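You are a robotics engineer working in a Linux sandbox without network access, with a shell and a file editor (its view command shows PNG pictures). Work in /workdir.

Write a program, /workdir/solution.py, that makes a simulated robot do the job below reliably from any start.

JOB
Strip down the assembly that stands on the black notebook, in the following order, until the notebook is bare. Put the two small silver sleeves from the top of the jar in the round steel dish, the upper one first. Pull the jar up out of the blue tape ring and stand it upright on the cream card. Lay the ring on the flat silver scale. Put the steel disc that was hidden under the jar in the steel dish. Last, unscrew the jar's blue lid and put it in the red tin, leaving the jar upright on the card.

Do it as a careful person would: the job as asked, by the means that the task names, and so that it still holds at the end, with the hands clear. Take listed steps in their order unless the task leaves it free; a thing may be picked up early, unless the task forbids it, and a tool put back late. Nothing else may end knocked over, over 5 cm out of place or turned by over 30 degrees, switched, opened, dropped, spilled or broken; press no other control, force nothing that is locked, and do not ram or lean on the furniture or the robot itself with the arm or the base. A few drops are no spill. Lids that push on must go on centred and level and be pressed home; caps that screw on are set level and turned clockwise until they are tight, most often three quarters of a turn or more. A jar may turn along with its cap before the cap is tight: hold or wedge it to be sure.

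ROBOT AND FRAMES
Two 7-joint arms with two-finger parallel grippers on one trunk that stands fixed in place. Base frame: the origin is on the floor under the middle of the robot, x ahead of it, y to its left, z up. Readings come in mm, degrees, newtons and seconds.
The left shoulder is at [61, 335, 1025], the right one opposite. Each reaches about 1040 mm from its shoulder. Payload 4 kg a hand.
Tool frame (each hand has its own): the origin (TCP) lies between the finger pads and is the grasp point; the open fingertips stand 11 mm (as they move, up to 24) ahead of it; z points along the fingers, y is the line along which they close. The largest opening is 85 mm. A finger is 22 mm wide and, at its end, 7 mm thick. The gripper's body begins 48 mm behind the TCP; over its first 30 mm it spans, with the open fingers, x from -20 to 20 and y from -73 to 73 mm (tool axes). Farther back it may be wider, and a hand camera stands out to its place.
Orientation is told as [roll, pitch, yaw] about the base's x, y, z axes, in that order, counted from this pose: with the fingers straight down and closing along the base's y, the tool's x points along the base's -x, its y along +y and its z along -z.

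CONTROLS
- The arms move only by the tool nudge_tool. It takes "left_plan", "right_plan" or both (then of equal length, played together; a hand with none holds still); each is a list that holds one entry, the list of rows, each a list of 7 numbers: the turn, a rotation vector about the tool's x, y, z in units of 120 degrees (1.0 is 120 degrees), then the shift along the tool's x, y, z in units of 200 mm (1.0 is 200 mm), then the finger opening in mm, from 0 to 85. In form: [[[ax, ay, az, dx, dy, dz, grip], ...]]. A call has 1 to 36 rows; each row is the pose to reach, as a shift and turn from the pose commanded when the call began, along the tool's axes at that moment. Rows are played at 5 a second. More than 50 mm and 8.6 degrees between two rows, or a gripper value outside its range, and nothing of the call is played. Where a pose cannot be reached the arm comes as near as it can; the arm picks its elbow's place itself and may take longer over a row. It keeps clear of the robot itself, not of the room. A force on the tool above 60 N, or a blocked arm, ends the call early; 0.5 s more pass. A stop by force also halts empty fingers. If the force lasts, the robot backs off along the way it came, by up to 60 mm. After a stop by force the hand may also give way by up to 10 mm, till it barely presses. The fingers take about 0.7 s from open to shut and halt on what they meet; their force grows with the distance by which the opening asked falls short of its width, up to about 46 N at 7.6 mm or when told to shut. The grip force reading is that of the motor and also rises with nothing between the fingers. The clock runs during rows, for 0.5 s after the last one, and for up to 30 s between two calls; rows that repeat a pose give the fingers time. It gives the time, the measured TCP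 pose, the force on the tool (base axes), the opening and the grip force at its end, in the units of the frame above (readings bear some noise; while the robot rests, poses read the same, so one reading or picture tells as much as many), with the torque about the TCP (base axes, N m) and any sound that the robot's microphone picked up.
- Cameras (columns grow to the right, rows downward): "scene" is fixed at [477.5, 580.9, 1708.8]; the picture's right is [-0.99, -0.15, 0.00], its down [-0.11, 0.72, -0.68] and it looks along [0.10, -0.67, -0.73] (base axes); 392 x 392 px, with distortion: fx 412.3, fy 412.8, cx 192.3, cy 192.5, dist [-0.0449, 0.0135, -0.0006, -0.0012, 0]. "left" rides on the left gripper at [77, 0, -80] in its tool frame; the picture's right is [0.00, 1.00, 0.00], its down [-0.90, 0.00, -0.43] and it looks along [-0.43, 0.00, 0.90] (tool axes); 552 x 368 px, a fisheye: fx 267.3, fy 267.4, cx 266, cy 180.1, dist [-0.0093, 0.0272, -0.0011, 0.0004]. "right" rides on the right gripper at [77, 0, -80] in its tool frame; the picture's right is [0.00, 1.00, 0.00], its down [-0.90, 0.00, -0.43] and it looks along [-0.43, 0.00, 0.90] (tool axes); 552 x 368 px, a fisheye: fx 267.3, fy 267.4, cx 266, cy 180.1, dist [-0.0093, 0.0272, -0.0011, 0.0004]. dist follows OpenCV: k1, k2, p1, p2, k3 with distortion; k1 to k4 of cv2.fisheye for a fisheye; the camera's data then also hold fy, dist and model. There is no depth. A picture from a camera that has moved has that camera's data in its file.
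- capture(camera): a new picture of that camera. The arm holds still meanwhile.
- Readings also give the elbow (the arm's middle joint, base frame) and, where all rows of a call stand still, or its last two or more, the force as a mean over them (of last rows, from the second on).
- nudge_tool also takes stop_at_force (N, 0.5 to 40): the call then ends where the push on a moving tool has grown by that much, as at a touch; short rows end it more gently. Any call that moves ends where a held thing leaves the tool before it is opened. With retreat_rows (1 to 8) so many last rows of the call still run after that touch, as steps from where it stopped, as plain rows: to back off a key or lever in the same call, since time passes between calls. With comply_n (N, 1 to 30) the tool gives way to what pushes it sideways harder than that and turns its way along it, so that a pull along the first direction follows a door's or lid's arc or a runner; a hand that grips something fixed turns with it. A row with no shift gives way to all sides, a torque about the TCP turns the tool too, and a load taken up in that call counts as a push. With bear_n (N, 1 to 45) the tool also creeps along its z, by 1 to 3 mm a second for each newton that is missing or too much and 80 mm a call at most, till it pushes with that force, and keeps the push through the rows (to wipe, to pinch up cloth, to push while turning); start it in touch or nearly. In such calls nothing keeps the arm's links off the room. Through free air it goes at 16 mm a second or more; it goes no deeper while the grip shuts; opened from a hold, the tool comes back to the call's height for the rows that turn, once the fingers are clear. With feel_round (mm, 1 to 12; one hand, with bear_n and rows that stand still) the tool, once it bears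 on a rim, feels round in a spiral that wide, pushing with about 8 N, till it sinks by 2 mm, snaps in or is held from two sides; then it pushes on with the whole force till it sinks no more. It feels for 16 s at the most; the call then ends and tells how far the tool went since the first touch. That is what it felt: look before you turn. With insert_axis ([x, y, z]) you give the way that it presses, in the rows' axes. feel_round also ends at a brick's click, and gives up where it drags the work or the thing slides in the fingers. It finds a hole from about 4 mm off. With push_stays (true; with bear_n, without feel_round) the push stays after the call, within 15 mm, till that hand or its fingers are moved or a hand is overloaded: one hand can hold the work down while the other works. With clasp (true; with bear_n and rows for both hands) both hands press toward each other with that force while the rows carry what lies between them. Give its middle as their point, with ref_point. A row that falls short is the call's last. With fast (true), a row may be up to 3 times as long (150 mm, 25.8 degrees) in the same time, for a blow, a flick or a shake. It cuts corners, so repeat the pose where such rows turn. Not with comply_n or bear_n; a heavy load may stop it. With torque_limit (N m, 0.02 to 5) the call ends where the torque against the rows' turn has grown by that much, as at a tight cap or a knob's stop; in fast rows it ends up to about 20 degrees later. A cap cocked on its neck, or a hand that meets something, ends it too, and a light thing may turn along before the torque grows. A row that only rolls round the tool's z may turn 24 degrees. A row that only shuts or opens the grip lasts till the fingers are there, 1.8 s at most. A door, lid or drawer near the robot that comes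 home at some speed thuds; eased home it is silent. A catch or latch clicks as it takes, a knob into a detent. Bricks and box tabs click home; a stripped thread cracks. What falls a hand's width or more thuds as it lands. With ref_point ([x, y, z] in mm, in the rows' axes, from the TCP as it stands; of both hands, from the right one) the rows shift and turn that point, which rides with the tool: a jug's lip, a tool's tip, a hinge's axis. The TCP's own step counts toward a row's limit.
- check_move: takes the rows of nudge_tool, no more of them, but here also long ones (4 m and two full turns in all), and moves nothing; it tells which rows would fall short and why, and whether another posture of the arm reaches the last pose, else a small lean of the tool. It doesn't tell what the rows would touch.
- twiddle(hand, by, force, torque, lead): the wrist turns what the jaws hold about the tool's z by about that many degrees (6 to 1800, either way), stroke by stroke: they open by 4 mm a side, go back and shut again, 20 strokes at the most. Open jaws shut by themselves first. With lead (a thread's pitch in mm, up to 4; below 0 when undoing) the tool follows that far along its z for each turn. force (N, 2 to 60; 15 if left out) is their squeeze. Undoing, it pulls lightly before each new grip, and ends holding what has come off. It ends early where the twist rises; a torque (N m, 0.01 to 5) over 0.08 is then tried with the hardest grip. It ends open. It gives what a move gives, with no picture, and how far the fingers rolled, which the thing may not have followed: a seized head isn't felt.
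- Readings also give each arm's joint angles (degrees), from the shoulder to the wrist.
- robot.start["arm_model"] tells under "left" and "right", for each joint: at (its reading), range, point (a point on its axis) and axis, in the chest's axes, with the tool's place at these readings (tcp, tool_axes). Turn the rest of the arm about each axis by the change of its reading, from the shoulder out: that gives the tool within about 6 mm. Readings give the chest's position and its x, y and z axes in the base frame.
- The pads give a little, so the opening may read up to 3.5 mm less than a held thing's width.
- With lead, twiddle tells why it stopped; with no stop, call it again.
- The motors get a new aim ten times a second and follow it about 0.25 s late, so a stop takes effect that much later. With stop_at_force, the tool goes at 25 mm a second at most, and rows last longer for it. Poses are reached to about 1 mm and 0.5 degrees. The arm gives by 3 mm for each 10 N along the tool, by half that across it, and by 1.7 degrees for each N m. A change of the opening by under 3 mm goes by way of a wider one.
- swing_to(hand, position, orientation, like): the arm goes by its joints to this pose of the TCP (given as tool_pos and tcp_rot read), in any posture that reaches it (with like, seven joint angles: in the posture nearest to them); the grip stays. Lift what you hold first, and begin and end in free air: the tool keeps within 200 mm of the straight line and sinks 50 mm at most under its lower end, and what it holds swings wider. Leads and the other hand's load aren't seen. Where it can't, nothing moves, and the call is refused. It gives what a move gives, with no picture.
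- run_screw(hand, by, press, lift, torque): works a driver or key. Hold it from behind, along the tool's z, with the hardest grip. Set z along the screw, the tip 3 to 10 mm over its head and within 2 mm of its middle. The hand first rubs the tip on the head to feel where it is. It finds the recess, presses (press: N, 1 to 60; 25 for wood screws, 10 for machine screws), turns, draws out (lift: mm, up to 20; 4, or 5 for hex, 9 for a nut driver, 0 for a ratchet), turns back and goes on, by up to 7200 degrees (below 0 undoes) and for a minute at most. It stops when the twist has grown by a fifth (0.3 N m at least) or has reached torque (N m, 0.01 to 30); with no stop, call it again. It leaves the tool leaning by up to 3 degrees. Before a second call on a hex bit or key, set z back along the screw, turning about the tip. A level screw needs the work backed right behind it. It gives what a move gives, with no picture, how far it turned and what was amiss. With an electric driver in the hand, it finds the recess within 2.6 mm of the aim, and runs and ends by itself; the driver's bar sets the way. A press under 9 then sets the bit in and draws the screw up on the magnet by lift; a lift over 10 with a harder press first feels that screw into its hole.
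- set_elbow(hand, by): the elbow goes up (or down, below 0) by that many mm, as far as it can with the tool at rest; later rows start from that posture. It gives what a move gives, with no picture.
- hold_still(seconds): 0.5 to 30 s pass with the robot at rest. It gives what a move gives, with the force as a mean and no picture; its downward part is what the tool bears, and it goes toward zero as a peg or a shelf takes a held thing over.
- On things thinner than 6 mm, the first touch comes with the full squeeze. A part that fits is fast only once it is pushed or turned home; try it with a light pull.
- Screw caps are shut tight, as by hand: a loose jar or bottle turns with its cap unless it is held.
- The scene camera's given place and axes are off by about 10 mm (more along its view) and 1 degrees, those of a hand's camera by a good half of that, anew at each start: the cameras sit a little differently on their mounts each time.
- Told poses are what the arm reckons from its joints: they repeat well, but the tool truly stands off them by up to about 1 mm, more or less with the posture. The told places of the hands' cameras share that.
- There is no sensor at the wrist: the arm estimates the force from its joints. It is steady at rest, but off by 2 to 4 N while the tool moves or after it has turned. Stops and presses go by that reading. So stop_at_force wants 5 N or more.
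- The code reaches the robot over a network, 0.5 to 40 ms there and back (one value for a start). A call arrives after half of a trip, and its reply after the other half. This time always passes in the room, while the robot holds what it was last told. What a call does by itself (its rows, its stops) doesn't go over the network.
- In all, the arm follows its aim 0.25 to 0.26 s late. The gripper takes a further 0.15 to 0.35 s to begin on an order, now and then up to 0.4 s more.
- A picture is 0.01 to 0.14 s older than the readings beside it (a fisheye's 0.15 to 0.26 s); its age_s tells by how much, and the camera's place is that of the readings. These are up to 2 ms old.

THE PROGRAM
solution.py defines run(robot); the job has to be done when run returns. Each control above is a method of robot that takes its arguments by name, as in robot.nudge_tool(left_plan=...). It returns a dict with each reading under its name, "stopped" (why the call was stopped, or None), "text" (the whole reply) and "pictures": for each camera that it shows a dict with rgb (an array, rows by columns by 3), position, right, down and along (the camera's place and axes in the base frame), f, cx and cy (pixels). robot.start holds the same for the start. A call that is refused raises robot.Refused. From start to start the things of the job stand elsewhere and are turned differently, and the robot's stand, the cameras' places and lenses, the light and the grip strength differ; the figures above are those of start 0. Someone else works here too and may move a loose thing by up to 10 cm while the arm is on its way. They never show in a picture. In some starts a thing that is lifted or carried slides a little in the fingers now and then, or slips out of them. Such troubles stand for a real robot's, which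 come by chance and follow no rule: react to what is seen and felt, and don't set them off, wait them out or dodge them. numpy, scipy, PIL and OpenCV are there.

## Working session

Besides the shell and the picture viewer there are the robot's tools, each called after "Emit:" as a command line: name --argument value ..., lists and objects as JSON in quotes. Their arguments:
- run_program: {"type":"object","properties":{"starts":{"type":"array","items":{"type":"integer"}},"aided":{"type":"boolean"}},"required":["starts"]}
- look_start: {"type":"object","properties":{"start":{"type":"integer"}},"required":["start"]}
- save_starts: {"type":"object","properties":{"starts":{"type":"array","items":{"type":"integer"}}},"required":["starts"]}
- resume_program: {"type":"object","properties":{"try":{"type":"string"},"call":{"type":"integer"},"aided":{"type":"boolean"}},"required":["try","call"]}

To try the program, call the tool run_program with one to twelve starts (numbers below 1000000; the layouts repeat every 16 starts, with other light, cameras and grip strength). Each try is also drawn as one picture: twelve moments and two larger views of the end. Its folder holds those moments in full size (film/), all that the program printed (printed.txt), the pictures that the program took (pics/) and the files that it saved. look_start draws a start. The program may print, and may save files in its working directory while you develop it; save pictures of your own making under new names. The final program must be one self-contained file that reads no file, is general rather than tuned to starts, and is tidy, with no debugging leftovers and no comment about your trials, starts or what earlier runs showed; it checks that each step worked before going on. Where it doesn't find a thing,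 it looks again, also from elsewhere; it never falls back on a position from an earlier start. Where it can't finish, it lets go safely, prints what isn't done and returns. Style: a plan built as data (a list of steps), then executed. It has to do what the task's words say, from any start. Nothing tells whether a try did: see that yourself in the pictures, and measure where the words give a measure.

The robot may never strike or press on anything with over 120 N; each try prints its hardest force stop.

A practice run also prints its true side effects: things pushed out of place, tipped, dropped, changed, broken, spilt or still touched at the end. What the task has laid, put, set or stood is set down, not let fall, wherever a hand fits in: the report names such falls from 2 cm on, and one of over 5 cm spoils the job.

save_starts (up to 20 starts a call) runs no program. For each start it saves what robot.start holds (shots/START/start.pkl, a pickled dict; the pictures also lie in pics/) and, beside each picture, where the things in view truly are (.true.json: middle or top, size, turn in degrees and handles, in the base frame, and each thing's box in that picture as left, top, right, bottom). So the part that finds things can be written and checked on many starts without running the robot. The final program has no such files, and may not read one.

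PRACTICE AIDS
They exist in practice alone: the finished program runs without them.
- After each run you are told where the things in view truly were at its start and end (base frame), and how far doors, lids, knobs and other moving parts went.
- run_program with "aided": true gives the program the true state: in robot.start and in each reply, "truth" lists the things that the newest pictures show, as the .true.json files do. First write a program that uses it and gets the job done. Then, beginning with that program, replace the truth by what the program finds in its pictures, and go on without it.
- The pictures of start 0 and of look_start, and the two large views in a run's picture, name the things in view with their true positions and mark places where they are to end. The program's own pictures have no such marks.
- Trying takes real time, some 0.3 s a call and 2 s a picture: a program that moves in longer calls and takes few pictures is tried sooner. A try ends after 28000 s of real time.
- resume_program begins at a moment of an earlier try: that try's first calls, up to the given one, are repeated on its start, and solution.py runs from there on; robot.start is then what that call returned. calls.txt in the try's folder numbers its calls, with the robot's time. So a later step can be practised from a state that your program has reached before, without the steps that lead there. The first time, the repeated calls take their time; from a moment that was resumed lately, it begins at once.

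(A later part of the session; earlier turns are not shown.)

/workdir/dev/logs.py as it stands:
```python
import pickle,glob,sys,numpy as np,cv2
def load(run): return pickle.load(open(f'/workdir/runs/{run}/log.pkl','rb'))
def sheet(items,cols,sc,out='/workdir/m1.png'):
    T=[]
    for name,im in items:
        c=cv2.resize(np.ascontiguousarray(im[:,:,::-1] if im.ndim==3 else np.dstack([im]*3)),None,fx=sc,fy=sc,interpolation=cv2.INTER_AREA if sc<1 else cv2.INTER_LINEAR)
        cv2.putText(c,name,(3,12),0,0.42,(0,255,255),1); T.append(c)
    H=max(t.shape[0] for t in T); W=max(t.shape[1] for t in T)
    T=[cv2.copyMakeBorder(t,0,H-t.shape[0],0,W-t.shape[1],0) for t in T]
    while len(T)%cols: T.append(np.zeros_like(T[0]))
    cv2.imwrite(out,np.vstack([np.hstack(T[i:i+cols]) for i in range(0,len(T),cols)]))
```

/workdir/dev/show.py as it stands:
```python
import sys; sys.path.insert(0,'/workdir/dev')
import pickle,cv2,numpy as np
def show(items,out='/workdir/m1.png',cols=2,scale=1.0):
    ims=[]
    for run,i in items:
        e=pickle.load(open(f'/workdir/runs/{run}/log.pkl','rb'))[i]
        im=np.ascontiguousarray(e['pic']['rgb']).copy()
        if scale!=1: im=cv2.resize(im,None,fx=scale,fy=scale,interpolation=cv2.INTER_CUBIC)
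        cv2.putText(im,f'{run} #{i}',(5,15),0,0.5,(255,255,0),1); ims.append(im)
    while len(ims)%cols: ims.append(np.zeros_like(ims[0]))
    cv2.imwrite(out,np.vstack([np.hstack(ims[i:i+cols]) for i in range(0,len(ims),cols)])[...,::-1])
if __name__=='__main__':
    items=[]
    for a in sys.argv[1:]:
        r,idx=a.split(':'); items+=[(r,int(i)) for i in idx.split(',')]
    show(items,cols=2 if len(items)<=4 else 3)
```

Emit:
run_program --starts '[140,141,142,143,144,145,146,147,148,149,150,151]' --aided true

```text
start 140: the program ran to its end; ended at 477 s after 269 calls; force stops 0; side effects: none; picture: runs/025_start140/film.png
truly, at the start (base frame, mm): aluminium spacer middle [611.0, 100.0, 1046.0], turned -90.0 degrees; steel dish middle [614.0, 406.0, 918.0], turned -73.0 degrees; aluminium spacer middle [611.0, 100.0, 1026.0], turned -90.0 degrees; sample jar middle [611.0, 100.0, 969.0], turned -90.0 degrees; route card middle [764.0, -55.0, 900.0], turned 172.0 degrees; masking tape middle [611.0, 100.0, 925.0], turned -90.0 degrees; parts scale pan top [629.0, -260.0, 918.0], turned -90.0 degrees; steel disc middle [611.0, 100.0, 919.0], turned -90.0 degrees; reject tin middle [799.0, -222.0, 918.0], turned 79.0 degrees; jar lid middle [611.0, 100.0, 1009.0], turned -90.0 degrees; parts scale tare button middle [525.0, -315.0, 919.0], slid to -0.0 (shut 0.0, open 2.0); notebook middle [611.0, 100.0, 906.0], turned -90.0 degrees; parts scale middle [611.0, -260.0, 909.0], turned -90.0 degrees
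truly, at the end (base frame, mm): aluminium spacer middle [591.0, 390.0, 914.0], turned -67.0 degrees; steel dish middle [612.0, 404.0, 918.0], turned -73.0 degrees; aluminium spacer middle [588.0, 414.0, 914.0], turned -29.0 degrees; sample jar middle [764.0, -56.0, 944.0], turned -105.0 degrees; route card middle [764.0, -55.0, 900.0], turned 173.0 degrees; masking tape middle [625.0, -259.0, 930.0], turned -124.0 degrees; parts scale pan top [629.0, -260.0, 918.0], turned -90.0 degrees; steel disc middle [624.0, 406.0, 910.0], turned -61.0 degrees; reject tin middle [799.0, -222.0, 918.0], turned 79.0 degrees; parts scale tare button middle [525.0, -315.0, 919.0], slid to -0.0 (shut 0.0, open 2.0); parts scale middle [611.0, -260.0, 909.0], turned -90.0 degrees; vee block middle [731.0, 600.0, 914.0], turned -90.0 degrees; orange switch cable middle [913.0, -504.0, 1069.0]; jar lid middle [797.0, -222.0, 911.0], turned -144.0 degrees; notebook middle [611.0, 100.0, 906.0], turned -90.0 degrees; sample stand middle [841.0, 600.0, 912.0], turned -90.0 degrees
truly, parts that move: parts scale tare button slides from 0 (shut) to 2 (open) mm: -0 at the start, -0 to -0 on the way, -0 at the end; start button slides from 0 (shut) to 4 (open) mm: -0 at the start, -0 to -0 on the way, -0 at the end
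The job is done.

start 141: the program ran to its end; ended at 398 s after 236 calls; force stops 0; side effects: none; picture: runs/025_start141/film.png
truly, at the start (base frame, mm): aluminium spacer middle [657.0, 50.0, 1046.0], turned -90.0 degrees; steel dish middle [712.0, 191.0, 918.0], turned -92.0 degrees; aluminium spacer middle [657.0, 50.0, 1026.0], turned -90.0 degrees; sample jar middle [657.0, 50.0, 969.0], turned -90.0 degrees; route card middle [492.0, -90.0, 900.0], turned 2.0 degrees; masking tape middle [657.0, 50.0, 925.0], turned -90.0 degrees; parts scale pan top [675.0, -310.0, 918.0], turned -90.0 degrees; steel disc middle [657.0, 50.0, 919.0], turned -90.0 degrees; reject tin middle [685.0, -154.0, 918.0], turned -1.0 degrees; jar lid middle [657.0, 50.0, 1009.0], turned -90.0 degrees; parts scale tare button middle [571.0, -365.0, 919.0], slid to -0.0 (shut 0.0, open 2.0); parts scale middle [657.0, -310.0, 909.0], turned -90.0 degrees; notebook middle [657.0, 50.0, 906.0], turned -90.0 degrees
truly, at the end (base frame, mm): aluminium spacer middle [692.0, 214.0, 914.0], turned -84.0 degrees; steel dish middle [708.0, 194.0, 918.0], turned -93.0 degrees; aluminium spacer middle [683.0, 190.0, 914.0], turned -119.0 degrees; sample jar middle [493.0, -91.0, 944.0], turned -94.0 degrees; route card middle [492.0, -90.0, 900.0], turned 2.0 degrees; masking tape middle [674.0, -308.0, 930.0], turned -124.0 degrees; parts scale pan top [675.0, -310.0, 918.0], turned -90.0 degrees; steel disc middle [720.0, 189.0, 910.0], turned -85.0 degrees; reject tin middle [685.0, -154.0, 918.0], turned -2.0 degrees; parts scale tare button middle [571.0, -365.0, 919.0], slid to -0.0 (shut 0.0, open 2.0); parts scale middle [657.0, -310.0, 909.0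], turned -90.0 degrees; orange switch cable middle [863.0, -554.0, 1069.0]; vee block middle [777.0, 550.0, 914.0], turned -90.0 degrees; jar lid middle [685.0, -154.0, 911.0], turned -129.0 degrees; marked pin middle [961.0, -375.0, 935.0], turned 148.0 degrees; marked pin middle [961.0, -366.0, 935.0], turned -2.0 degrees
truly, parts that move: parts scale tare button slides from 0 (shut) to 2 (open) mm: -0 at the start, -0 to -0 on the way, -0 at the end; start button slides from 0 (shut) to 4 (open) mm: -0 at the start, -0 to -0 on the way, -0 at the end
The job is done.

start 142: the program ran to its end; ended at 399 s after 236 calls; force stops 0; side effects: none; picture: runs/025_start142/film.png
truly, at the start (base frame, mm): aluminium spacer middle [609.0, 100.0, 1046.0], turned -90.0 degrees; steel dish middle [567.0, 351.0, 918.0], turned 40.0 degrees; aluminium spacer middle [609.0, 100.0, 1026.0], turned -90.0 degrees; sample jar middle [609.0, 100.0, 969.0], turned -90.0 degrees; route card middle [538.0, -70.0, 900.0], turned -101.0 degrees; masking tape middle [609.0, 100.0, 925.0], turned -90.0 degrees; parts scale pan top [627.0, -260.0, 918.0], turned -90.0 degrees; steel disc middle [609.0, 100.0, 919.0], turned -90.0 degrees; reject tin middle [801.0, -267.0, 918.0], turned 116.0 degrees; jar lid middle [609.0, 100.0, 1009.0], turned -90.0 degrees; parts scale tare button middle [523.0, -315.0, 919.0], slid to -0.0 (shut 0.0, open 2.0); parts scale middle [609.0, -260.0, 909.0], turned -90.0 degrees; notebook middle [609.0, 100.0, 906.0], turned -90.0 degrees
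truly, at the end (base frame, mm): aluminium spacer middle [541.0, 338.0, 914.0], turned -72.0 degrees; steel dish middle [563.0, 352.0, 918.0], turned 41.0 degrees; aluminium spacer middle [540.0, 363.0, 914.0], turned -33.0 degrees; sample jar middle [539.0, -72.0, 944.0], turned -97.0 degrees; route card middle [539.0, -70.0, 900.0], turned -100.0 degrees; masking tape middle [624.0, -259.0, 930.0], turned -125.0 degrees; parts scale pan top [627.0, -260.0, 918.0], turned -90.0 degrees; steel disc middle [575.0, 352.0, 910.0], turned -64.0 degrees; reject tin middle [799.0, -267.0, 918.0], turned 115.0 degrees; parts scale tare button middle [523.0, -315.0, 919.0], slid to -0.0 (shut 0.0, open 2.0); parts scale middle [609.0, -260.0, 909.0], turned -90.0 degrees; vee block middle [729.0, 600.0, 914.0], turned -90.0 degrees; jar lid middle [797.0, -268.0, 911.0], turned -149.0 degrees; orange switch cable middle [913.0, -504.0, 1069.0]; notebook middle [609.0, 100.0, 906.0], turned -90.0 degrees; sample stand middle [839.0, 600.0, 912.0], turned -90.0 degrees
truly, parts that move: parts scale tare button slides from 0 (shut) to 2 (open) mm: -0 at the start, -0 to -0 on the way, -0 at the end; start button slides from 0 (shut) to 4 (open) mm: -0 at the start, -0 to -0 on the way, -0 at the end
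The job is done.

start 143: the program ran to its end; ended at 402 s after 237 calls; force stops 0; side effects: none; picture: runs/025_start143/film.png
truly, at the start (base frame, mm): aluminium spacer middle [606.0, 100.0, 1046.0], turned -90.0 degrees; steel dish middle [622.0, 272.0, 918.0], turned 137.0 degrees; aluminium spacer middle [606.0, 100.0, 1026.0], turned -90.0 degrees; sample jar middle [606.0, 100.0, 969.0], turned -90.0 degrees; route card middle [584.0, -66.0, 900.0], turned 81.0 degrees; masking tape middle [606.0, 100.0, 925.0], turned -90.0 degrees; parts scale pan top [624.0, -260.0, 918.0], turned -90.0 degrees; steel disc middle [606.0, 100.0, 919.0], turned -90.0 degrees; reject tin middle [802.0, 33.0, 918.0], turned -130.0 degrees; jar lid middle [606.0, 100.0, 1009.0], turned -90.0 degrees; parts scale tare button middle [520.0, -315.0, 919.0], slid to -0.0 (shut 0.0, open 2.0); notebook middle [606.0, 100.0, 906.0], turned -90.0 degrees; parts scale middle [606.0, -260.0, 909.0], turned -90.0 degrees
truly, at the end (base frame, mm): aluminium spacer middle [596.0, 262.0, 914.0], turned -56.0 degrees; steel dish middle [619.0, 272.0, 918.0], turned 138.0 degrees; aluminium spacer middle [598.0, 286.0, 914.0], turned -42.0 degrees; sample jar middle [585.0, -66.0, 944.0], turned -101.0 degrees; route card middle [584.0, -66.0, 900.0], turned 81.0 degrees; masking tape middle [619.0, -259.0, 930.0], turned -126.0 degrees; parts scale pan top [624.0, -260.0, 918.0], turned -90.0 degrees; steel disc middle [631.0, 271.0, 910.0], turned -72.0 degrees; reject tin middle [802.0, 32.0, 918.0], turned -130.0 degrees; parts scale tare button middle [520.0, -315.0, 919.0], slid to -0.0 (shut 0.0, open 2.0); parts scale middle [606.0, -260.0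, 909.0], turned -90.0 degrees; vee block middle [726.0, 600.0, 914.0], turned -90.0 degrees; orange switch cable middle [913.0, -504.0, 1069.0]; notebook middle [606.0, 100.0, 906.0], turned -90.0 degrees; sample stand middle [836.0, 600.0, 912.0], turned -90.0 degrees; aluminium tag middle [711.0, 700.0, 901.0], turned -93.0 degrees
truly, parts that move: parts scale tare button slides from 0 (shut) to 2 (open) mm: -0 at the start, -0 to -0 on the way, -0 at the end; start button slides from 0 (shut) to 4 (open) mm: -0 at the start, -0 to -0 on the way, -0 at the end
The job is done.

start 144: the program ran to its end; ended at 440 s after 263 calls; force stops 0; side effects: none; picture: runs/025_start144/film.png
truly, at the start (base frame, mm): aluminium spacer middle [670.0, -6.0, 1046.0], turned -90.0 degrees; steel dish middle [661.0, 210.0, 918.0], turned 131.0 degrees; aluminium spacer middle [670.0, -6.0, 1026.0], turned -90.0 degrees; sample jar middle [670.0, -6.0, 969.0], turned -90.0 degrees; route card middle [526.0, -213.0, 900.0], turned 92.0 degrees; masking tape middle [670.0, -6.0, 925.0], turned -90.0 degrees; parts scale pan top [688.0, -366.0, 918.0], turned -90.0 degrees; steel disc middle [670.0, -6.0, 919.0], turned -90.0 degrees; reject tin middle [668.0, -197.0, 918.0], turned 101.0 degrees; jar lid middle [670.0, -6.0, 1009.0], turned -90.0 degrees; notebook middle [670.0, -6.0, 906.0], turned -90.0 degrees; parts scale tare button middle [584.0, -421.0, 919.0], slid to -0.0 (shut 0.0, open 2.0)
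truly, at the end (base frame, mm): aluminium spacer middle [634.0, 204.0, 914.0], turned -69.0 degrees; steel dish middle [658.0, 211.0, 918.0], turned 131.0 degrees; aluminium spacer middle [638.0, 227.0, 914.0], turned -46.0 degrees; sample jar middle [526.0, -213.0, 944.0], turned -99.0 degrees; route card middle [526.0, -213.0, 900.0], turned 92.0 degrees; masking tape middle [685.0, -363.0, 930.0], turned -123.0 degrees; parts scale pan top [688.0, -366.0, 918.0], turned -90.0 degrees; steel disc middle [670.0, 210.0, 910.0], turned -67.0 degrees; reject tin middle [669.0, -204.0, 918.0], turned 102.0 degrees; parts scale tare button middle [584.0, -421.0, 919.0], slid to -0.0 (shut 0.0, open 2.0); parts scale middle [670.0, -366.0, 909.0], turned -90.0 degrees; jar lid middle [669.0, -205.0, 911.0], turned -124.0 degrees; vee block middle [790.0, 494.0, 914.0], turned -90.0 degrees; orange switch cable middle [913.0, -554.0, 1069.0]; aluminium tag middle [775.0, 594.0, 901.0], turned -93.0 degrees; aluminium tag middle [830.0, 594.0, 901.0], turned -89.0 degrees
truly, parts that move: parts scale tare button slides from 0 (shut) to 2 (open) mm: -0 at the start, -0 to -0 on the way, -0 at the end
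While trying to put the disc in the dish: the left hand closed to 0 mm, not 44 mm
While trying to put the disc in the dish: the disc slipped out of the fingers
The job is done.

start 145: the program ran to its end; ended at 392 s after 236 calls; force stops 0; side effects: none; picture: runs/025_start145/film.png
truly, at the start (base frame, mm): aluminium spacer middle [627.0, 100.0, 1046.0], turned -90.0 degrees; steel dish middle [765.0, 391.0, 918.0], turned -66.0 degrees; aluminium spacer middle [627.0, 100.0, 1026.0], turned -90.0 degrees; sample jar middle [627.0, 100.0, 969.0], turned -90.0 degrees; route card middle [612.0, -61.0, 900.0], turned 180.0 degrees; masking tape middle [627.0, 100.0, 925.0], turned -90.0 degrees; parts scale pan top [645.0, -260.0, 918.0], turned -90.0 degrees; steel disc middle [627.0, 100.0, 919.0], turned -90.0 degrees; reject tin middle [808.0, -138.0, 918.0], turned 7.0 degrees; jar lid middle [627.0, 100.0, 1009.0], turned -90.0 degrees; parts scale tare button middle [541.0, -315.0, 919.0], slid to -0.0 (shut 0.0, open 2.0); parts scale middle [627.0, -260.0, 909.0], turned -90.0 degrees; notebook middle [627.0, 100.0, 906.0], turned -90.0 degrees
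truly, at the end (base frame, mm): aluminium spacer middle [745.0, 372.0, 914.0], turned -61.0 degrees; steel dish middle [764.0, 389.0, 918.0], turned -66.0 degrees; aluminium spacer middle [738.0, 396.0, 914.0], turned -26.0 degrees; sample jar middle [613.0, -63.0, 944.0], turned -97.0 degrees; route card middle [612.0, -61.0, 900.0], turned 180.0 degrees; masking tape middle [641.0, -259.0, 930.0], turned -125.0 degrees; parts scale pan top [645.0, -260.0, 918.0], turned -90.0 degrees; steel disc middle [776.0, 392.0, 910.0], turned -54.0 degrees; reject tin middle [808.0, -139.0, 918.0], turned 7.0 degrees; parts scale tare button middle [541.0, -315.0, 919.0], slid to -0.0 (shut 0.0, open 2.0); parts scale middle [627.0, -260.0, 909.0], turned -90.0 degrees; orange switch cable middle [913.0, -504.0, 1069.0]; vee block middle [747.0, 600.0, 914.0], turned -90.0 degrees; notebook middle [627.0, 100.0, 906.0], turned -90.0 degrees; sample stand middle [857.0, 600.0, 912.0], turned -90.0 degrees; jar lid middle [808.0, -141.0, 911.0], turned -142.0 degrees
truly, parts that move: parts scale tare button slides from 0 (shut) to 2 (open) mm: -0 at the start, -0 to -0 on the way, -0 at the end; start button slides from 0 (shut) to 4 (open) mm: -0 at the start, -0 to -0 on the way, -0 at the end
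The job is done.

start 146: the program ran to its end; ended at 413 s after 240 calls; force stops 0; side effects: none; picture: runs/025_start146/film.png
truly, at the start (base frame, mm): aluminium spacer middle [663.0, 150.0, 1046.0], turned -90.0 degrees; steel dish middle [679.0, 536.0, 918.0], turned -26.0 degrees; aluminium spacer middle [663.0, 150.0, 1026.0], turned -90.0 degrees; sample jar middle [663.0, 150.0, 969.0], turned -90.0 degrees; route card middle [603.0, 8.0, 900.0], turned -177.0 degrees; masking tape middle [663.0, 150.0, 925.0], turned -90.0 degrees; parts scale pan top [681.0, -210.0, 918.0], turned -90.0 degrees; steel disc middle [663.0, 150.0, 919.0], turned -90.0 degrees; reject tin middle [839.0, -123.0, 918.0], turned 82.0 degrees; parts scale tare button middle [577.0, -265.0, 919.0], slid to -0.0 (shut 0.0, open 2.0); jar lid middle [663.0, 150.0, 1009.0], turned -90.0 degrees; parts scale middle [663.0, -210.0, 909.0], turned -90.0 degrees; notebook middle [663.0, 150.0, 906.0], turned -90.0 degrees
truly, at the end (base frame, mm): aluminium spacer middle [660.0, 518.0, 914.0], turned -57.0 degrees; steel dish middle [678.0, 536.0, 918.0], turned -26.0 degrees; aluminium spacer middle [652.0, 541.0, 914.0], turned -24.0 degrees; sample jar middle [605.0, 9.0, 944.0], turned -98.0 degrees; route card middle [604.0, 8.0, 900.0], turned -177.0 degrees; masking tape middle [676.0, -208.0, 930.0], turned -121.0 degrees; parts scale pan top [681.0, -210.0, 918.0], turned -90.0 degrees; steel disc middle [690.0, 541.0, 910.0], turned -54.0 degrees; reject tin middle [838.0, -122.0, 918.0], turned 82.0 degrees; parts scale tare button middle [577.0, -265.0, 919.0], slid to -0.0 (shut 0.0, open 2.0); parts scale middle [663.0, -210.0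, 909.0], turned -90.0 degrees; notebook middle [663.0, 150.0, 906.0], turned -90.0 degrees; orange switch cable middle [963.0, -454.0, 1069.0]; vee block middle [783.0, 650.0, 914.0], turned -90.0 degrees; start button middle [845.0, -662.0, 962.0], slid to -0.0 (shut 0.0, open 4.0); jar lid middle [838.0, -122.0, 911.0], turned -89.0 degrees
truly, parts that move: parts scale tare button slides from 0 (shut) to 2 (open) mm: -0 at the start, -0 to -0 on the way, -0 at the end; start button slides from 0 (shut) to 4 (open) mm: -0 at the start, -0 to -0 on the way, -0 at the end; focus button slides from 0 (shut) to 4 (open) mm: -0 at the start, -0 to -0 on the way, -0 at the end
The job is done.

start 147: the program ran to its end; ended at 405 s after 236 calls; force stops 0; side effects: none; picture: runs/025_start147/film.png
truly, at the start (base frame, mm): aluminium spacer middle [670.0, 11.0, 1046.0], turned -90.0 degrees; steel dish middle [779.0, 303.0, 918.0], turned -29.0 degrees; aluminium spacer middle [670.0, 11.0, 1026.0], turned -90.0 degrees; sample jar middle [670.0, 11.0, 969.0], turned -90.0 degrees; route card middle [643.0, -136.0, 900.0], turned -11.0 degrees; masking tape middle [670.0, 11.0, 925.0], turned -90.0 degrees; parts scale pan top [688.0, -349.0, 918.0], turned -90.0 degrees; steel disc middle [670.0, 11.0, 919.0], turned -90.0 degrees; reject tin middle [788.0, -153.0, 918.0], turned 121.0 degrees; jar lid middle [670.0, 11.0, 1009.0], turned -90.0 degrees
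truly, at the end (base frame, mm): aluminium spacer middle [758.0, 324.0, 914.0], turned -59.0 degrees; steel dish middle [775.0, 304.0, 918.0], turned -30.0 degrees; aluminium spacer middle [749.0, 301.0, 914.0], turned -114.0 degrees; sample jar middle [641.0, -136.0, 944.0], turned -100.0 degrees; route card middle [643.0, -136.0, 900.0], turned -11.0 degrees; masking tape middle [685.0, -347.0, 930.0], turned -125.0 degrees; parts scale pan top [688.0, -349.0, 918.0], turned -90.0 degrees; steel disc middle [787.0, 299.0, 910.0], turned -84.0 degrees; reject tin middle [789.0, -155.0, 918.0], turned 123.0 degrees; parts scale tare button middle [584.0, -404.0, 919.0], slid to -0.0 (shut 0.0, open 2.0); parts scale middle [670.0, -349.0, 909.0], turned -90.0 degrees; vee block middle [790.0, 511.0, 914.0], turned -90.0 degrees; orange switch cable middle [913.0, -554.0, 1069.0]; aluminium tag middle [775.0, 611.0, 901.0], turned -93.0 degrees; jar lid middle [788.0, -155.0, 911.0], turned -137.0 degrees; sample stand middle [900.0, 511.0, 912.0], turned -90.0 degrees
truly, parts that move: parts scale tare button slides from 0 (shut) to 2 (open) mm: -0 at the start, -0 to -0 on the way, -0 at the end
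The job is done.

start 148: the program ran to its end; ended at 406 s after 237 calls; force stops 0; side effects: none; picture: runs/025_start148/film.png
truly, at the start (base frame, mm): aluminium spacer middle [569.0, 100.0, 1046.0], turned -90.0 degrees; steel dish middle [637.0, 402.0, 918.0], turned 4.0 degrees; aluminium spacer middle [569.0, 100.0, 1026.0], turned -90.0 degrees; sample jar middle [569.0, 100.0, 969.0], turned -90.0 degrees; route card middle [525.0, -60.0, 900.0], turned -16.0 degrees; masking tape middle [569.0, 100.0, 925.0], turned -90.0 degrees; parts scale pan top [587.0, -260.0, 918.0], turned -90.0 degrees; steel disc middle [569.0, 100.0, 919.0], turned -90.0 degrees; reject tin middle [726.0, -90.0, 918.0], turned -97.0 degrees; jar lid middle [569.0, 100.0, 1009.0], turned -90.0 degrees; parts scale tare button middle [483.0, -315.0, 919.0], slid to -0.0 (shut 0.0, open 2.0); notebook middle [569.0, 100.0, 906.0], turned -90.0 degrees; parts scale middle [569.0, -260.0, 909.0], turned -90.0 degrees
truly, at the end (base frame, mm): aluminium spacer middle [613.0, 386.0, 914.0], turned -64.0 degrees; steel dish middle [635.0, 401.0, 918.0], turned 4.0 degrees; aluminium spacer middle [611.0, 411.0, 914.0], turned -32.0 degrees; sample jar middle [526.0, -62.0, 944.0], turned -96.0 degrees; route card middle [526.0, -60.0, 900.0], turned -16.0 degrees; masking tape middle [583.0, -258.0, 930.0], turned -126.0 degrees; parts scale pan top [587.0, -260.0, 918.0], turned -90.0 degrees; steel disc middle [647.0, 402.0, 910.0], turned -59.0 degrees; reject tin middle [725.0, -90.0, 918.0], turned -97.0 degrees; parts scale tare button middle [483.0, -315.0, 919.0], slid to -0.0 (shut 0.0, open 2.0); parts scale middle [569.0, -260.0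, 909.0], turned -90.0 degrees; orange switch cable middle [863.0, -504.0, 1069.0]; vee block middle [689.0, 600.0, 914.0], turned -90.0 degrees; sample stand middle [799.0, 600.0, 912.0], turned -90.0 degrees; notebook middle [569.0, 100.0, 906.0], turned -90.0 degrees; start button middle [745.0, -712.0, 962.0], slid to -0.0 (shut 0.0, open 4.0)
truly, parts that move: parts scale tare button slides from 0 (shut) to 2 (open) mm: -0 at the start, -0 to -0 on the way, -0 at the end; start button slides from 0 (shut) to 4 (open) mm: -0 at the start, -0 to -0 on the way, -0 at the end
The job is done.

start 149: the program ran to its end; ended at 437 s after 258 calls; force stops 0; side effects: none; picture: runs/025_start149/film.png
truly, at the start (base frame, mm): aluminium spacer middle [670.0, 175.0, 1046.0], turned -90.0 degrees; steel dish middle [813.0, 540.0, 918.0], turned 148.0 degrees; aluminium spacer middle [670.0, 175.0, 1026.0], turned -90.0 degrees; sample jar middle [670.0, 175.0, 969.0], turned -90.0 degrees; route card middle [542.0, 4.0, 900.0], turned 108.0 degrees; masking tape middle [670.0, 175.0, 925.0], turned -90.0 degrees; parts scale pan top [688.0, -185.0, 918.0], turned -90.0 degrees; steel disc middle [670.0, 175.0, 919.0], turned -90.0 degrees; reject tin middle [723.0, -5.0, 918.0], turned 5.0 degrees; parts scale tare button middle [584.0, -240.0, 919.0], slid to -0.0 (shut 0.0, open 2.0); jar lid middle [670.0, 175.0, 1009.0], turned -90.0 degrees; parts scale middle [670.0, -185.0, 909.0], turned -90.0 degrees; notebook middle [670.0, 175.0, 906.0], turned -90.0 degrees
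truly, at the end (base frame, mm): aluminium spacer middle [792.0, 520.0, 914.0], turned -58.0 degrees; steel dish middle [810.0, 539.0, 918.0], turned 148.0 degrees; aluminium spacer middle [785.0, 543.0, 914.0], turned -30.0 degrees; sample jar middle [540.0, 5.0, 944.0], turned -90.0 degrees; route card middle [542.0, 4.0, 900.0], turned 108.0 degrees; masking tape middle [684.0, -184.0, 930.0], turned -121.0 degrees; parts scale pan top [688.0, -185.0, 918.0], turned -90.0 degrees; steel disc middle [821.0, 542.0, 910.0], turned -59.0 degrees; reject tin middle [722.0, -3.0, 918.0], turned 4.0 degrees; parts scale tare button middle [584.0, -240.0, 919.0], slid to -0.0 (shut 0.0, open 2.0); orange switch cable middle [913.0, -454.0, 1069.0]; parts scale middle [670.0, -185.0, 909.0], turned -90.0 degrees; notebook middle [670.0, 175.0, 906.0], turned -90.0 degrees; start button middle [795.0, -662.0, 962.0], slid to -0.0 (shut 0.0, open 4.0); vee block middle [790.0, 675.0, 914.0], turned -90.0 degrees; focus button middle [795.0, -720.0, 962.0], slid to -0.0 (shut 0.0, open 4.0)
truly, parts that move: parts scale tare button slides from 0 (shut) to 2 (open) mm: -0 at the start, -0 to -0 on the way, -0 at the end; start button slides from 0 (shut) to 4 (open) mm: -0 at the start, -0 to -0 on the way, -0 at the end; focus button slides from 0 (shut) to 4 (open) mm: -0 at the start, -0 to -0 on the way, -0 at the end; laser switch turns from 0 (shut) to 90 (open) degrees: 90 at the start, 90 to 90 on the way, 90 at the end
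While trying to stand the jar on the card: cannot find the card
The job is done.

start 150: the program ran to its end; ended at 401 s after 238 calls; force stops 0; side effects: none; picture: runs/025_start150/film.png
truly, at the start (base frame, mm): aluminium spacer middle [670.0, -2.0, 1046.0], turned -90.0 degrees; steel dish middle [612.0, 338.0, 918.0], turned -79.0 degrees; aluminium spacer middle [670.0, -2.0, 1026.0], turned -90.0 degrees; sample jar middle [670.0, -2.0, 969.0], turned -90.0 degrees; route card middle [624.0, -187.0, 900.0], turned 167.0 degrees; masking tape middle [670.0, -2.0, 925.0], turned -90.0 degrees; parts scale pan top [688.0, -362.0, 918.0], turned -90.0 degrees; steel disc middle [670.0, -2.0, 919.0], turned -90.0 degrees; reject tin middle [793.0, -150.0, 918.0], turned -72.0 degrees; jar lid middle [670.0, -2.0, 1009.0], turned -90.0 degrees
truly, at the end (base frame, mm): aluminium spacer middle [587.0, 324.0, 914.0], turned -61.0 degrees; steel dish middle [610.0, 336.0, 918.0], turned -79.0 degrees; aluminium spacer middle [587.0, 348.0, 914.0], turned -31.0 degrees; sample jar middle [623.0, -188.0, 944.0], turned -104.0 degrees; route card middle [623.0, -187.0, 900.0], turned 167.0 degrees; masking tape middle [685.0, -360.0, 930.0], turned -126.0 degrees; parts scale pan top [688.0, -362.0, 918.0], turned -90.0 degrees; steel disc middle [623.0, 337.0, 910.0], turned -57.0 degrees; reject tin middle [792.0, -151.0, 918.0], turned -71.0 degrees; parts scale tare button middle [584.0, -417.0, 919.0], slid to -0.0 (shut 0.0, open 2.0); parts scale middle [670.0, -362.0, 909.0], turned -90.0 degrees; vee block middle [790.0, 498.0, 914.0], turned -90.0 degrees; orange switch cable middle [913.0, -554.0, 1069.0]; aluminium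 tag middle [775.0, 598.0, 901.0], turned -93.0 degrees; jar lid middle [793.0, -150.0, 911.0], turned -138.0 degrees; aluminium tag middle [830.0, 598.0, 901.0], turned -89.0 degrees
truly, parts that move: parts scale tare button slides from 0 (shut) to 2 (open) mm: -0 at the start, -0 to -0 on the way, -0 at the end
The job is done.

start 151: the program ran to its end; ended at 352 s after 216 calls; force stops 0; side effects: none; picture: runs/025_start151/film.png
truly, at the start (base frame, mm): aluminium spacer middle [651.0, 150.0, 1046.0], turned -90.0 degrees; steel dish middle [696.0, 390.0, 918.0], turned -137.0 degrees; aluminium spacer middle [651.0, 150.0, 1026.0], turned -90.0 degrees; sample jar middle [651.0, 150.0, 969.0], turned -90.0 degrees; route card middle [612.0, -7.0, 900.0], turned -58.0 degrees; masking tape middle [651.0, 150.0, 925.0], turned -90.0 degrees; parts scale pan top [669.0, -210.0, 918.0], turned -90.0 degrees; steel disc middle [651.0, 150.0, 919.0], turned -90.0 degrees; reject tin middle [823.0, 49.0, 918.0], turned -90.0 degrees; jar lid middle [651.0, 150.0, 1009.0], turned -90.0 degrees; parts scale tare button middle [565.0, -265.0, 919.0], slid to -0.0 (shut 0.0, open 2.0); notebook middle [651.0, 150.0, 906.0], turned -90.0 degrees; parts scale middle [651.0, -210.0, 909.0], turned -90.0 degrees
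truly, at the end (base frame, mm): aluminium spacer middle [671.0, 375.0, 914.0], turned -70.0 degrees; steel dish middle [693.0, 390.0, 918.0], turned -137.0 degrees; aluminium spacer middle [669.0, 399.0, 914.0], turned -32.0 degrees; sample jar middle [612.0, -6.0, 944.0], turned -99.0 degrees; route card middle [612.0, -7.0, 900.0], turned -58.0 degrees; masking tape middle [664.0, -209.0, 930.0], turned -123.0 degrees; parts scale pan top [669.0, -210.0, 918.0], turned -90.0 degrees; steel disc middle [652.0, 252.0, 906.0], turned -81.0 degrees; reject tin middle [823.0, 49.0, 918.0], turned -90.0 degrees; parts scale tare button middle [565.0, -265.0, 919.0], slid to -0.0 (shut 0.0, open 2.0); parts scale middle [651.0, -210.0, 909.0], turned -90.0 degrees; notebook middle [652.0, 150.0, 906.0], turned -90.0 degrees; orange switch cable middle [963.0, -454.0, 1069.0]; vee block middle [771.0, 650.0, 914.0], turned -90.0 degrees; start button middle [845.0, -662.0, 962.0], slid to -0.0 (shut 0.0, open 4.0); jar lid middle [612.0, -6.0, 984.0], turned -99.0 degrees
truly, parts that move: parts scale tare button slides from 0 (shut) to 2 (open) mm: -0 at the start, -0 to -0 on the way, -0 at the end; start button slides from 0 (shut) to 4 (open) mm: -0 at the start, -0 to -0 on the way, -0 at the end; focus button slides from 0 (shut) to 4 (open) mm: -0 at the start, -0 to -0 on the way, -0 at the end
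While trying to put the disc in the dish: the disc slipped out of the fingers
While trying to put the disc in the dish: the fingers met something above the disc
While trying to put the disc in the dish: the fingers met something above the disc
While trying to put the disc in the dish: the fingers met something above the disc
While trying to put the disc in the dish: the fingers met something above the disc
While trying to put the disc in the dish: the fingers met something above the disc
While trying to put the disc in the dish: the fingers met something above the disc
Not done: put the disc in the dish; unscrew the lid; put the lid in the tin; leave the jar upright on the card
```

```bash
cd /workdir && python3 dev/su.py 025 | cut -c1-220; awk '$1>255 && $1<305' runs/025_start151/trace.txt | cut -c1-170
```

```text
== 025_start140 0.18 [6] 0.13 [6, 6] 0.12 [6] 0.11 [6, 6] | lower -0.5 -0.5 -0.0 1.2 0.2 | lid q0.91 [-0.5  0.5  0. ]
    11.4 SWING left [600.2, 399.6, 1149.3] [13.8, 13.1, 31.9, 80.3, -16.0, 62.9, 19.5]
== 025_start141 0.17 [6] 0.15 [6, 6] 0.16 [6] 0.18 [6, 6] | lower -0.1 0.3 0.7 0.3 -0.0 | lid q0.94 [ 0.1 -1.3  0. ]
== 025_start142 0.26 [6] 0.18 [6, 6] 0.23 [6] 0.24 [6, 6] | lower -0.7 -1.1 1.0 0.3 0.3 | lid q0.89 [ 0.6 -0.1  0. ]
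== 025_start143 0.17 [6] 0.14 [6, 6] 0.13 [6] 0.15 [6, 6] | lower -0.4 -0.2 0.6 0.6 -0.1 | lid q0.94 [-0.4 -0.8  0. ]
    8.9 SWING left [600.6, 400.2, 1150.8] [13.3, 13.2, 31.1, 79.8, -15.4, 63.2, 19.6]
    moved ring#33:5.3
== 025_start144 0.13 [6] 0.16 [6, 6] 0.1 [6] 0.17 [6, 6] | lower -0.2 0.7 0.2 2.6 3.0 | lid q0.94 [0.4 0.7 0. ]
   big upper#22:[-0.1, 2.2, 0.0] upper#26:[0.3, 2.2, 0.0] dish#27:[0.1, 2.4, 0.0] dish#39:[-0.1, 2.3, 0.0] dish#40:[-0.2, 2.3, 0.0]
    277.4 TROUBLE Trouble('the left hand closed to 0 mm, not 44 mm')
    282.4 SEEK 35 disc 2.1s [([729, -29, 925], 0.92, False), ([729, -29, 925], 0.92, False), ([648, 238, 916], 0.5, False)] true [([730.0, -32.0, 919.0], 0)]
    296.2 TEXT 181 nudge_tool ['stopped in row 2 (left hand): the held thing left the tool; the commanded pose is now the measured one'] stopped in row 2 (left hand): the held thing left the tool; the commanded pose is n
    297.4 #182 l n11 [612.7 221.2 989.5] h-10 t20 o0 -> [717.9, -24.0, 956.6] F[0.3, -1.9, 1.1] w0.0 q[33, 52, 14, 46, -14, 64, 6] SHORT stopped in row 2 (left hand): the held thing left the tool; the commanded pose is n
    297.4 TROUBLE Trouble('the disc slipped out of the fingers')
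    302.7 SEEK 37 disc 2.1s [([729, -28, 925], 0.93, False), ([729, -28, 925], 0.93, False), ([649, 238, 916], 0.49, False)] true [([730.0, -31.0, 919.0], 0)]
    432.7 MOVED reject tin [ 668. -197. 918.] [ 669. -204. 918.]
    moved tin#45:7.4
== 025_start145 0.11 [6] 0.16 [6, 6] 0.33 [6] 0.22 [6, 6] | lower -0.1 -0.9 0.1 0.4 -0.3 | lid q0.92 [ 0.6 -1.2  0. ]
== 025_start146 0.18 [6] 0.23 [6, 6] 0.12 [6] 0.2 [6, 6] | lower -0.1 -0.7 0.1 -0.1 -0.5 | lid q0.91 [1.1 0.9 0. ]
   low jar#28:0.59 scale#32:0.52
   big ring#33:[1.8, 1.7, 0.0]
    moved ring#33:5.3
== 025_start147 0.31 [6] 0.2 [6, 6] 0.21 [6] 0.17 [6, 6] | lower -0.6 -0.7 -0.1 -0.3 -0.1 | lid q0.91 [-0.4 -0.5  0. ]
== 025_start148 0.26 [6] 0.16 [6, 6] 0.17 [6] 0.11 [6, 6] | lower -0.8 0.3 0.2 -0.1 0.5 | lid q0.92 [0.1 1.  0. ]
    383.2 SWING left [599.2, 400.1, 1150.0] [13.6, 12.8, 31.2, 80.6, -15.4, 62.5, 19.5]
== 025_start149 0.09 [6] 0.1 [6, 6] 0.2 [6] 0.18 [6, 6] | lower -0.6 -0.8 0.6 1.6 -0.7 | lid q0.97 [ 0.2 -0.4  0. ]
   low card#36:0.58 scale#39:0.59
    9.4 SWING left [599.9, 399.3, 1148.8] [13.1, 13.1, 30.6, 80.2, -15.2, 62.9, 19.2]
    237.8 SIGHT 30 card NONE
    241.3 SIGHT 31 card NONE
    245.4 SEEK 32 card 1.7s [([543, 4, 900], 0.6, False)] true [([542.0, 4.0, 900.0], 0)]
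    250.0 SEEK 33 card 2.5s [([542, 4, 900], 0.7, False)] true [([542.0, 4.0, 900.0], 0)]
    255.5 SEEK 34 card 2.2s [] true [([542.0, 4.0, 900.0], 0)]
    255.5 TROUBLE Trouble('cannot find the card')
    262.6 SIGHT 35 card NONE
    moved disc#40:5.4
    428.9 SIGHT 48 card NONE
== 025_start150 0.16 [6] 0.14 [6, 6] 0.19 [6] 0.25 [6, 6] | lower -0.4 2.4 0.3 0.6 -0.0 | lid q0.89 [-0.4 -1.   0. ]
   big jar#28:[0.7, -2.2, 0.0]
== 025_start151 0.13 [6] 0.1 [6, 6] 0.28 [6] 0.19 [6, 6] | lower -0.1 -0.3 0.7 0.0 | 
   big scale#33:[-3.9, -0.1, 0.0]
    8.7 SWING left [599.8, 400.0, 1150.4] [12.9, 13.2, 30.9, 79.8, -15.7, 63.5, 19.7]
    284.1 TEXT 170 nudge_tool ['stopped in row 10 (left hand): the held thing left the tool; the commanded pose is now the measured one'] stopped in row 10 (left hand): the held thing left the tool; the commanded pose is
    285.3 #171 l n10 [647.9 384.6 989.2] h6 t15 o0 -> [647.3, 356.9, 988.7] F[2.1, 1.1, -0.5] w0.0 q[18, 33, 35, 79, -24, 60, 17] SHORT stopped in row 10 (left hand): the held thing left the tool; the commanded pose is n
    285.3 TROUBLE Trouble('the disc slipped out of the fingers')
    289.5 SEEK 35 disc 2.4s [([652, 242, 912], 0.95, False), ([652, 242, 912], 0.95, False), ([446, 293, 912], 0.6, False)] true [([652.0, 246.0, 913.0], 19)]
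    289.5 UNPROP disc [652. 242. 912.]
    307.6 TROUBLE Trouble('the fingers met something above the disc')
    315.7 TROUBLE Trouble('the fingers met something above the disc')
    323.7 TROUBLE Trouble('the fingers met something above the disc')
    331.7 TROUBLE Trouble('the fingers met something above the disc')
    340.3 TROUBLE Trouble('the fingers met something above the disc')
    348.3 TROUBLE Trouble('the fingers met something above the disc')
 256.7 #152 r n5 [ 649.8 -165.6  961.6] h12 t20 o0 -> [649.9, -165.9, 962.0] F[-0.1, -1.0, 0.4] w17.9 q[29, 32, 22, 83, -15, 47, 7] 
 257.4 #153 r n1 [ 649.8 -165.6  955.6] h12 t20 o0 -> [650.0, -165.6, 955.5] F[0.0, 1.4, -1.2] w17.9 q[29, 33, 21, 84, -15, 46, 7] 
 261.2 #155 r n19 [ 649.8 -165.6  927.6] h12 t20 o0 -> [650.5, -165.5, 947.6] F[-0.4, -1.5, -0.9] w17.9 q[29, 33, 21, 85, -15, 45, 7] touch stopped in row 10 (right hand)
 261.2 LOWER 0.0
 262.6 #156 r n2 [ 650.5 -165.6  947.6] h12 t20 o30 -> [650.5, -165.5, 947.7] F[-1.2, -1.7, -1.1] w30.1 q[29, 33, 21, 85, -15, 44, 8] 
 263.9 #157 r n4 [ 650.5 -165.6  971.7] h12 t20 o30 -> [649.8, -165.8, 972.7] F[0.8, -0.2, -0.8] w30.1 q[29, 32, 21, 82, -14, 48, 7] 
 265.0 #158 r n3 [ 650.5 -165.6  996.7] h12 t20 o30 -> [650.7, -166.0, 997.1] F[-1.1, -1.8, -2.1] w30.1 q[29, 30, 22, 80, -13, 52, 6] 
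 266.7 #159 r n6 [ 634.5 -217.2 1092.1] h12 t25 o85 -> [634.0, -217.5, 1092.0] F[-0.8, -0.8, -1.2] w85.1 q[26, 20, 22, 80, -12, 57, 9] 
 267.7 SIGHT 33 scale [ 647.1 -210.1  918. ] q0.66 moved2.4 err[-3.9 -0.1  0. ] 
 267.7 SIGHT 33 ring [ 663.2 -209.2  943. ] q0.94 moved2.1 err[-0.8 -0.2  0. ] 
 267.7 STEP put the disc in the dish
 270.9 #162 r n9 [ 600. -400. 1150.] h0 t27 o85 -> [599.2, -399.7, 1149.3] F[0.1, -0.4, -0.6] w85.1 q[10, 13, 27, 80, -14, 63, 19] 
 273.8 #163 l n12 [617.9 159.7 984.5] h-17 t25 o85 -> [618.4, 159.0, 984.1] F[-0.7, 0.2, -1.1] w85.1 q[37, 26, 30, 94, -22, 40, 19] 
 274.8 SIGHT 34 disc [650.5 149.5 925. ] q0.97 moved0.2 err[-0.5 -0.5  0. ] 
 276.9 #166 l n5 [642.6 152.  960.3] h-17 t8 o62 -> [643.2, 151.9, 960.6] F[-2.2, -1.4, -1.6] w62.1 q[32, 41, 30, 67, -21, 69, 14] 
 278.4 #167 l n5 [642.6 152.  937.3] h-17 t8 o62 -> [643.4, 152.3, 937.0] F[-1.1, 1.2, 2.2] w62.1 q[31, 42, 29, 70, -22, 66, 15] 
 280.4 #168 l n2 [642.6 152.  937.3] h-17 t8 o0 -> [643.0, 152.1, 938.0] F[-1.0, 1.7, 2.0] w43.5 q[31, 42, 29, 70, -22, 66, 15] 
 281.6 #169 l n3 [642.6 152.  953.3] h-17 t8 o0 -> [642.8, 152.4, 953.4] F[-0.5, 1.2, -0.6] w43.5 q[31, 41, 29, 68, -21, 68, 14] 
 284.1 TEXT 170 nudge_tool ['stopped in row 10 (left hand): the held thing left the tool; the commanded pose is now the measured one'] stopped in row 10 (left hand): the 
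 285.3 #171 l n10 [647.9 384.6 989.2] h6 t15 o0 -> [647.3, 356.9, 988.7] F[2.1, 1.1, -0.5] w0.0 q[18, 33, 35, 79, -24, 60, 17] SHORT stopped in row 10 (left hand): the he
 285.3 TROUBLE Trouble('the disc slipped out of the fingers')
 286.8 #172 l n5 [ 646.7  361.2 1049.3] h3 t14 o0 -> [646.7, 357.3, 1049.4] F[-1.1, 0.1, -0.9] w0.0 q[17, 31, 36, 70, -21, 71, 14] 
 288.5 #173 l n6 [ 600.  420. 1130.] h0 t27 o85 -> [600.4, 416.6, 1129.2] F[1.5, 0.5, 1.1] w85.1 q[14, 14, 36, 83, -20, 61, 25] 
 289.5 SEEK 35 disc 2.4s [([652, 242, 912], 0.95, False), ([652, 242, 912], 0.95, False), ([446, 293, 912], 0.6, False)] true [([652.0, 246.0, 913.0], 19)]
 289.5 UNPROP disc [652. 242. 912.]
 294.9 #176 l n12 [656.1 196.8 988. ] h-13 t15 o0 -> [655.0, 194.0, 987.3] F[0.5, 0.9, 2.0] w0.0 q[29, 35, 29, 74, -20, 60, 14] 
 297.2 #177 l n9 [656.1 196.8 943. ] h-13 t15 o0 -> [655.8, 195.1, 942.4] F[1.2, 0.2, -1.4] w0.0 q[29, 37, 28, 79, -22, 54, 17] 
 298.9 #178 l n6 [656.1 225.1 943. ] h-13 t15 o0 -> [655.3, 223.7, 942.6] F[-1.2, 0.1, -1.0] w0.0 q[26, 36, 28, 80, -23, 53, 20] 
 300.2 #179 l n4 [656.1 215.1 988. ] h-13 t15 o0 -> [655.6, 214.0, 987.5] F[0.7, -1.0, -1.0] w0.0 q[27, 34, 29, 75, -20, 60, 17] 
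 302.8 #180 l n5 [617.7 259.7 971.5] h-8 t25 o85 -> [617.7, 259.0, 971.7] F[-0.9, -0.6, -0.8] w85.1 q[27, 24, 29, 99, -23, 37, 20] 
 303.8 SIGHT 36 disc [651.5 251.7 912. ] q0.87 moved3.4 err[-0.5 -0.3  0. ] 
```

```bash
cd /workdir && python3 dev/show.py 025_start149:30,31,35,36,48 025_start151:36 && grep SIGHT runs/025_start149/trace.txt | grep card; cat dev/rv.py dev/mock.py
```

```text
 223.8 SIGHT 29 card [542.1   3.8 900.3] q0.67 moved0.3 err[ 0.1 -0.2  0.3] 
 237.8 SIGHT 30 card NONE 
 241.3 SIGHT 31 card NONE 
 262.6 SIGHT 35 card NONE 
 266.0 SIGHT 36 card [542.3   4.  900.3] q0.58 moved0.3 err[ 0.3 -0.   0.3] 
 428.9 SIGHT 48 card NONE 
 432.4 SIGHT 49 card [542.4   4.  900.3] q0.83 moved0.0 err[ 0.4 -0.   0.3] 
import sys,os,time,glob,pickle; sys.path.insert(0,'/workdir/dev')
from main import *
from logs import load,sheet
TN = {'jar': 'sample jar', 'dish': 'steel dish', 'tin': 'reject tin', 'card': 'route card', 'ring': 'masking tape', 'disc': 'steel disc',
      'lid': 'jar lid', 'scale': 'parts scale', 'notebook': 'notebook', 'upper sleeve': 'aluminium spacer', 'lower sleeve': 'aluminium spacer'}
def view(e,mount=None): return View(e['pic'],e['mount'] if mount is None else mount,e['hidden'])
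def cands(v,kind,near,span):
    for top,yaw,score in v.search(kind.outline,near,span):
        top,yaw,sw=v.refine(kind.outline,top,yaw); fit=v.rate(kind.outline,top,yaw,sw); p=Place(kind,top,yaw)
        c=[v.tint(p.edge(s)) for s in(kind.inset,.1,1.2)]
        print('   ',top.round(1),f'yaw{yaw:.0f} s{score:.2f} f{fit:.2f} q{(score+2*fit)/3:.2f} sw{sw:.1f}',c[0].round(2),c[1].mean().round(2),c[2].mean().round(2),kind.looks(*c))
def crop(v,c,r,n=300,mask=True):
    g=np.stack(np.meshgrid(np.linspace(r,-r,n),np.linspace(r,-r,n),indexing='ij'),-1)+c[:2]
    im,seen=v.sample(lifted(g,c[2])); im=im.clip(0,255)
    if mask: im[~seen]=im[~seen]*0.6+[0,60,0]
    return im.astype(np.uint8)
import sys,json,glob,pickle,time; sys.path.insert(0,'/workdir/dev')
from rv import *
class R:
    class Refused(Exception): pass
def mk(n):
    r=R(); r.start=pickle.load(open(f'/workdir/shots/{n}/start.pkl','rb')); j=Job(r); T={}
    for f in glob.glob(f'/workdir/shots/{n}/pics/*.true.json'):
        d=json.load(open(f)); d=d if isinstance(d,list) else d.get('things',d)
        for t in d:
            if 'centre' in t: T[t['name']]=t
    ring=np.array(T['masking tape']['centre'],float)
    j.stack_up(at(ring,938))
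    for k in FURNISHINGS:
        t=T.get(TN[k]) or {'centre':ring+[0,-360*(k=='scale'),0],'yaw':-90}
        j.bench[k]=Place(KINDS[k],at(t['centre'],900+KINDS[k].height),t['yaw'])
    return j
if __name__=='__main__':
  for n in range(16):
    j=mk(n); out=[]
    def play(h,poses,**o): h.pose=poses[-1]; h.reply={**h.reply,'stopped':None,h.side+'_grip_width':h.opening or W[0]}; REC.append((h.load and h.load.name,poses)); return True
    Hand.play=play; Hand.settle=lambda h:None; W=[0]; REC=[]
    j.locate=lambda hand,name,stand=None: j.travel(hand,stand() if stand else j.vantage(hand,j.bench[name].top))
    j.lower=lambda hand,pose:(hand.move(pose),0)[1]
    for h in j.hands: h.pose=h.rest
    for name,goal in (('upper sleeve','dish'),('lower sleeve','dish'),('jar','card'),('ring','scale'),('disc','dish')):
        h=j.hand_for(goal); W[0]=KINDS[name].grip.width; j.take(h,name,goal); REC.clear(); t=time.time(); j.put(h,name,goal)
        P=np.array([p.p for p in REC[0][1]]); a,b=P[0],P[-1]; u=(b-a)[:2]/np.linalg.norm((b-a)[:2]); dev=(P[:,:2]-a[:2])@[u[1],-u[0]]
        out.append(f"{name[:2]} z{P[:,2].max():.0f} d{dev[abs(dev).argmax()]:.0f} x{P[:,0].min():.0f} h{REC[0][1][-1].heading:.0f} {time.time()-t:.1f}s")
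    print(n,j.bench['card'].top[:2].round(),' | '.join(out))
```

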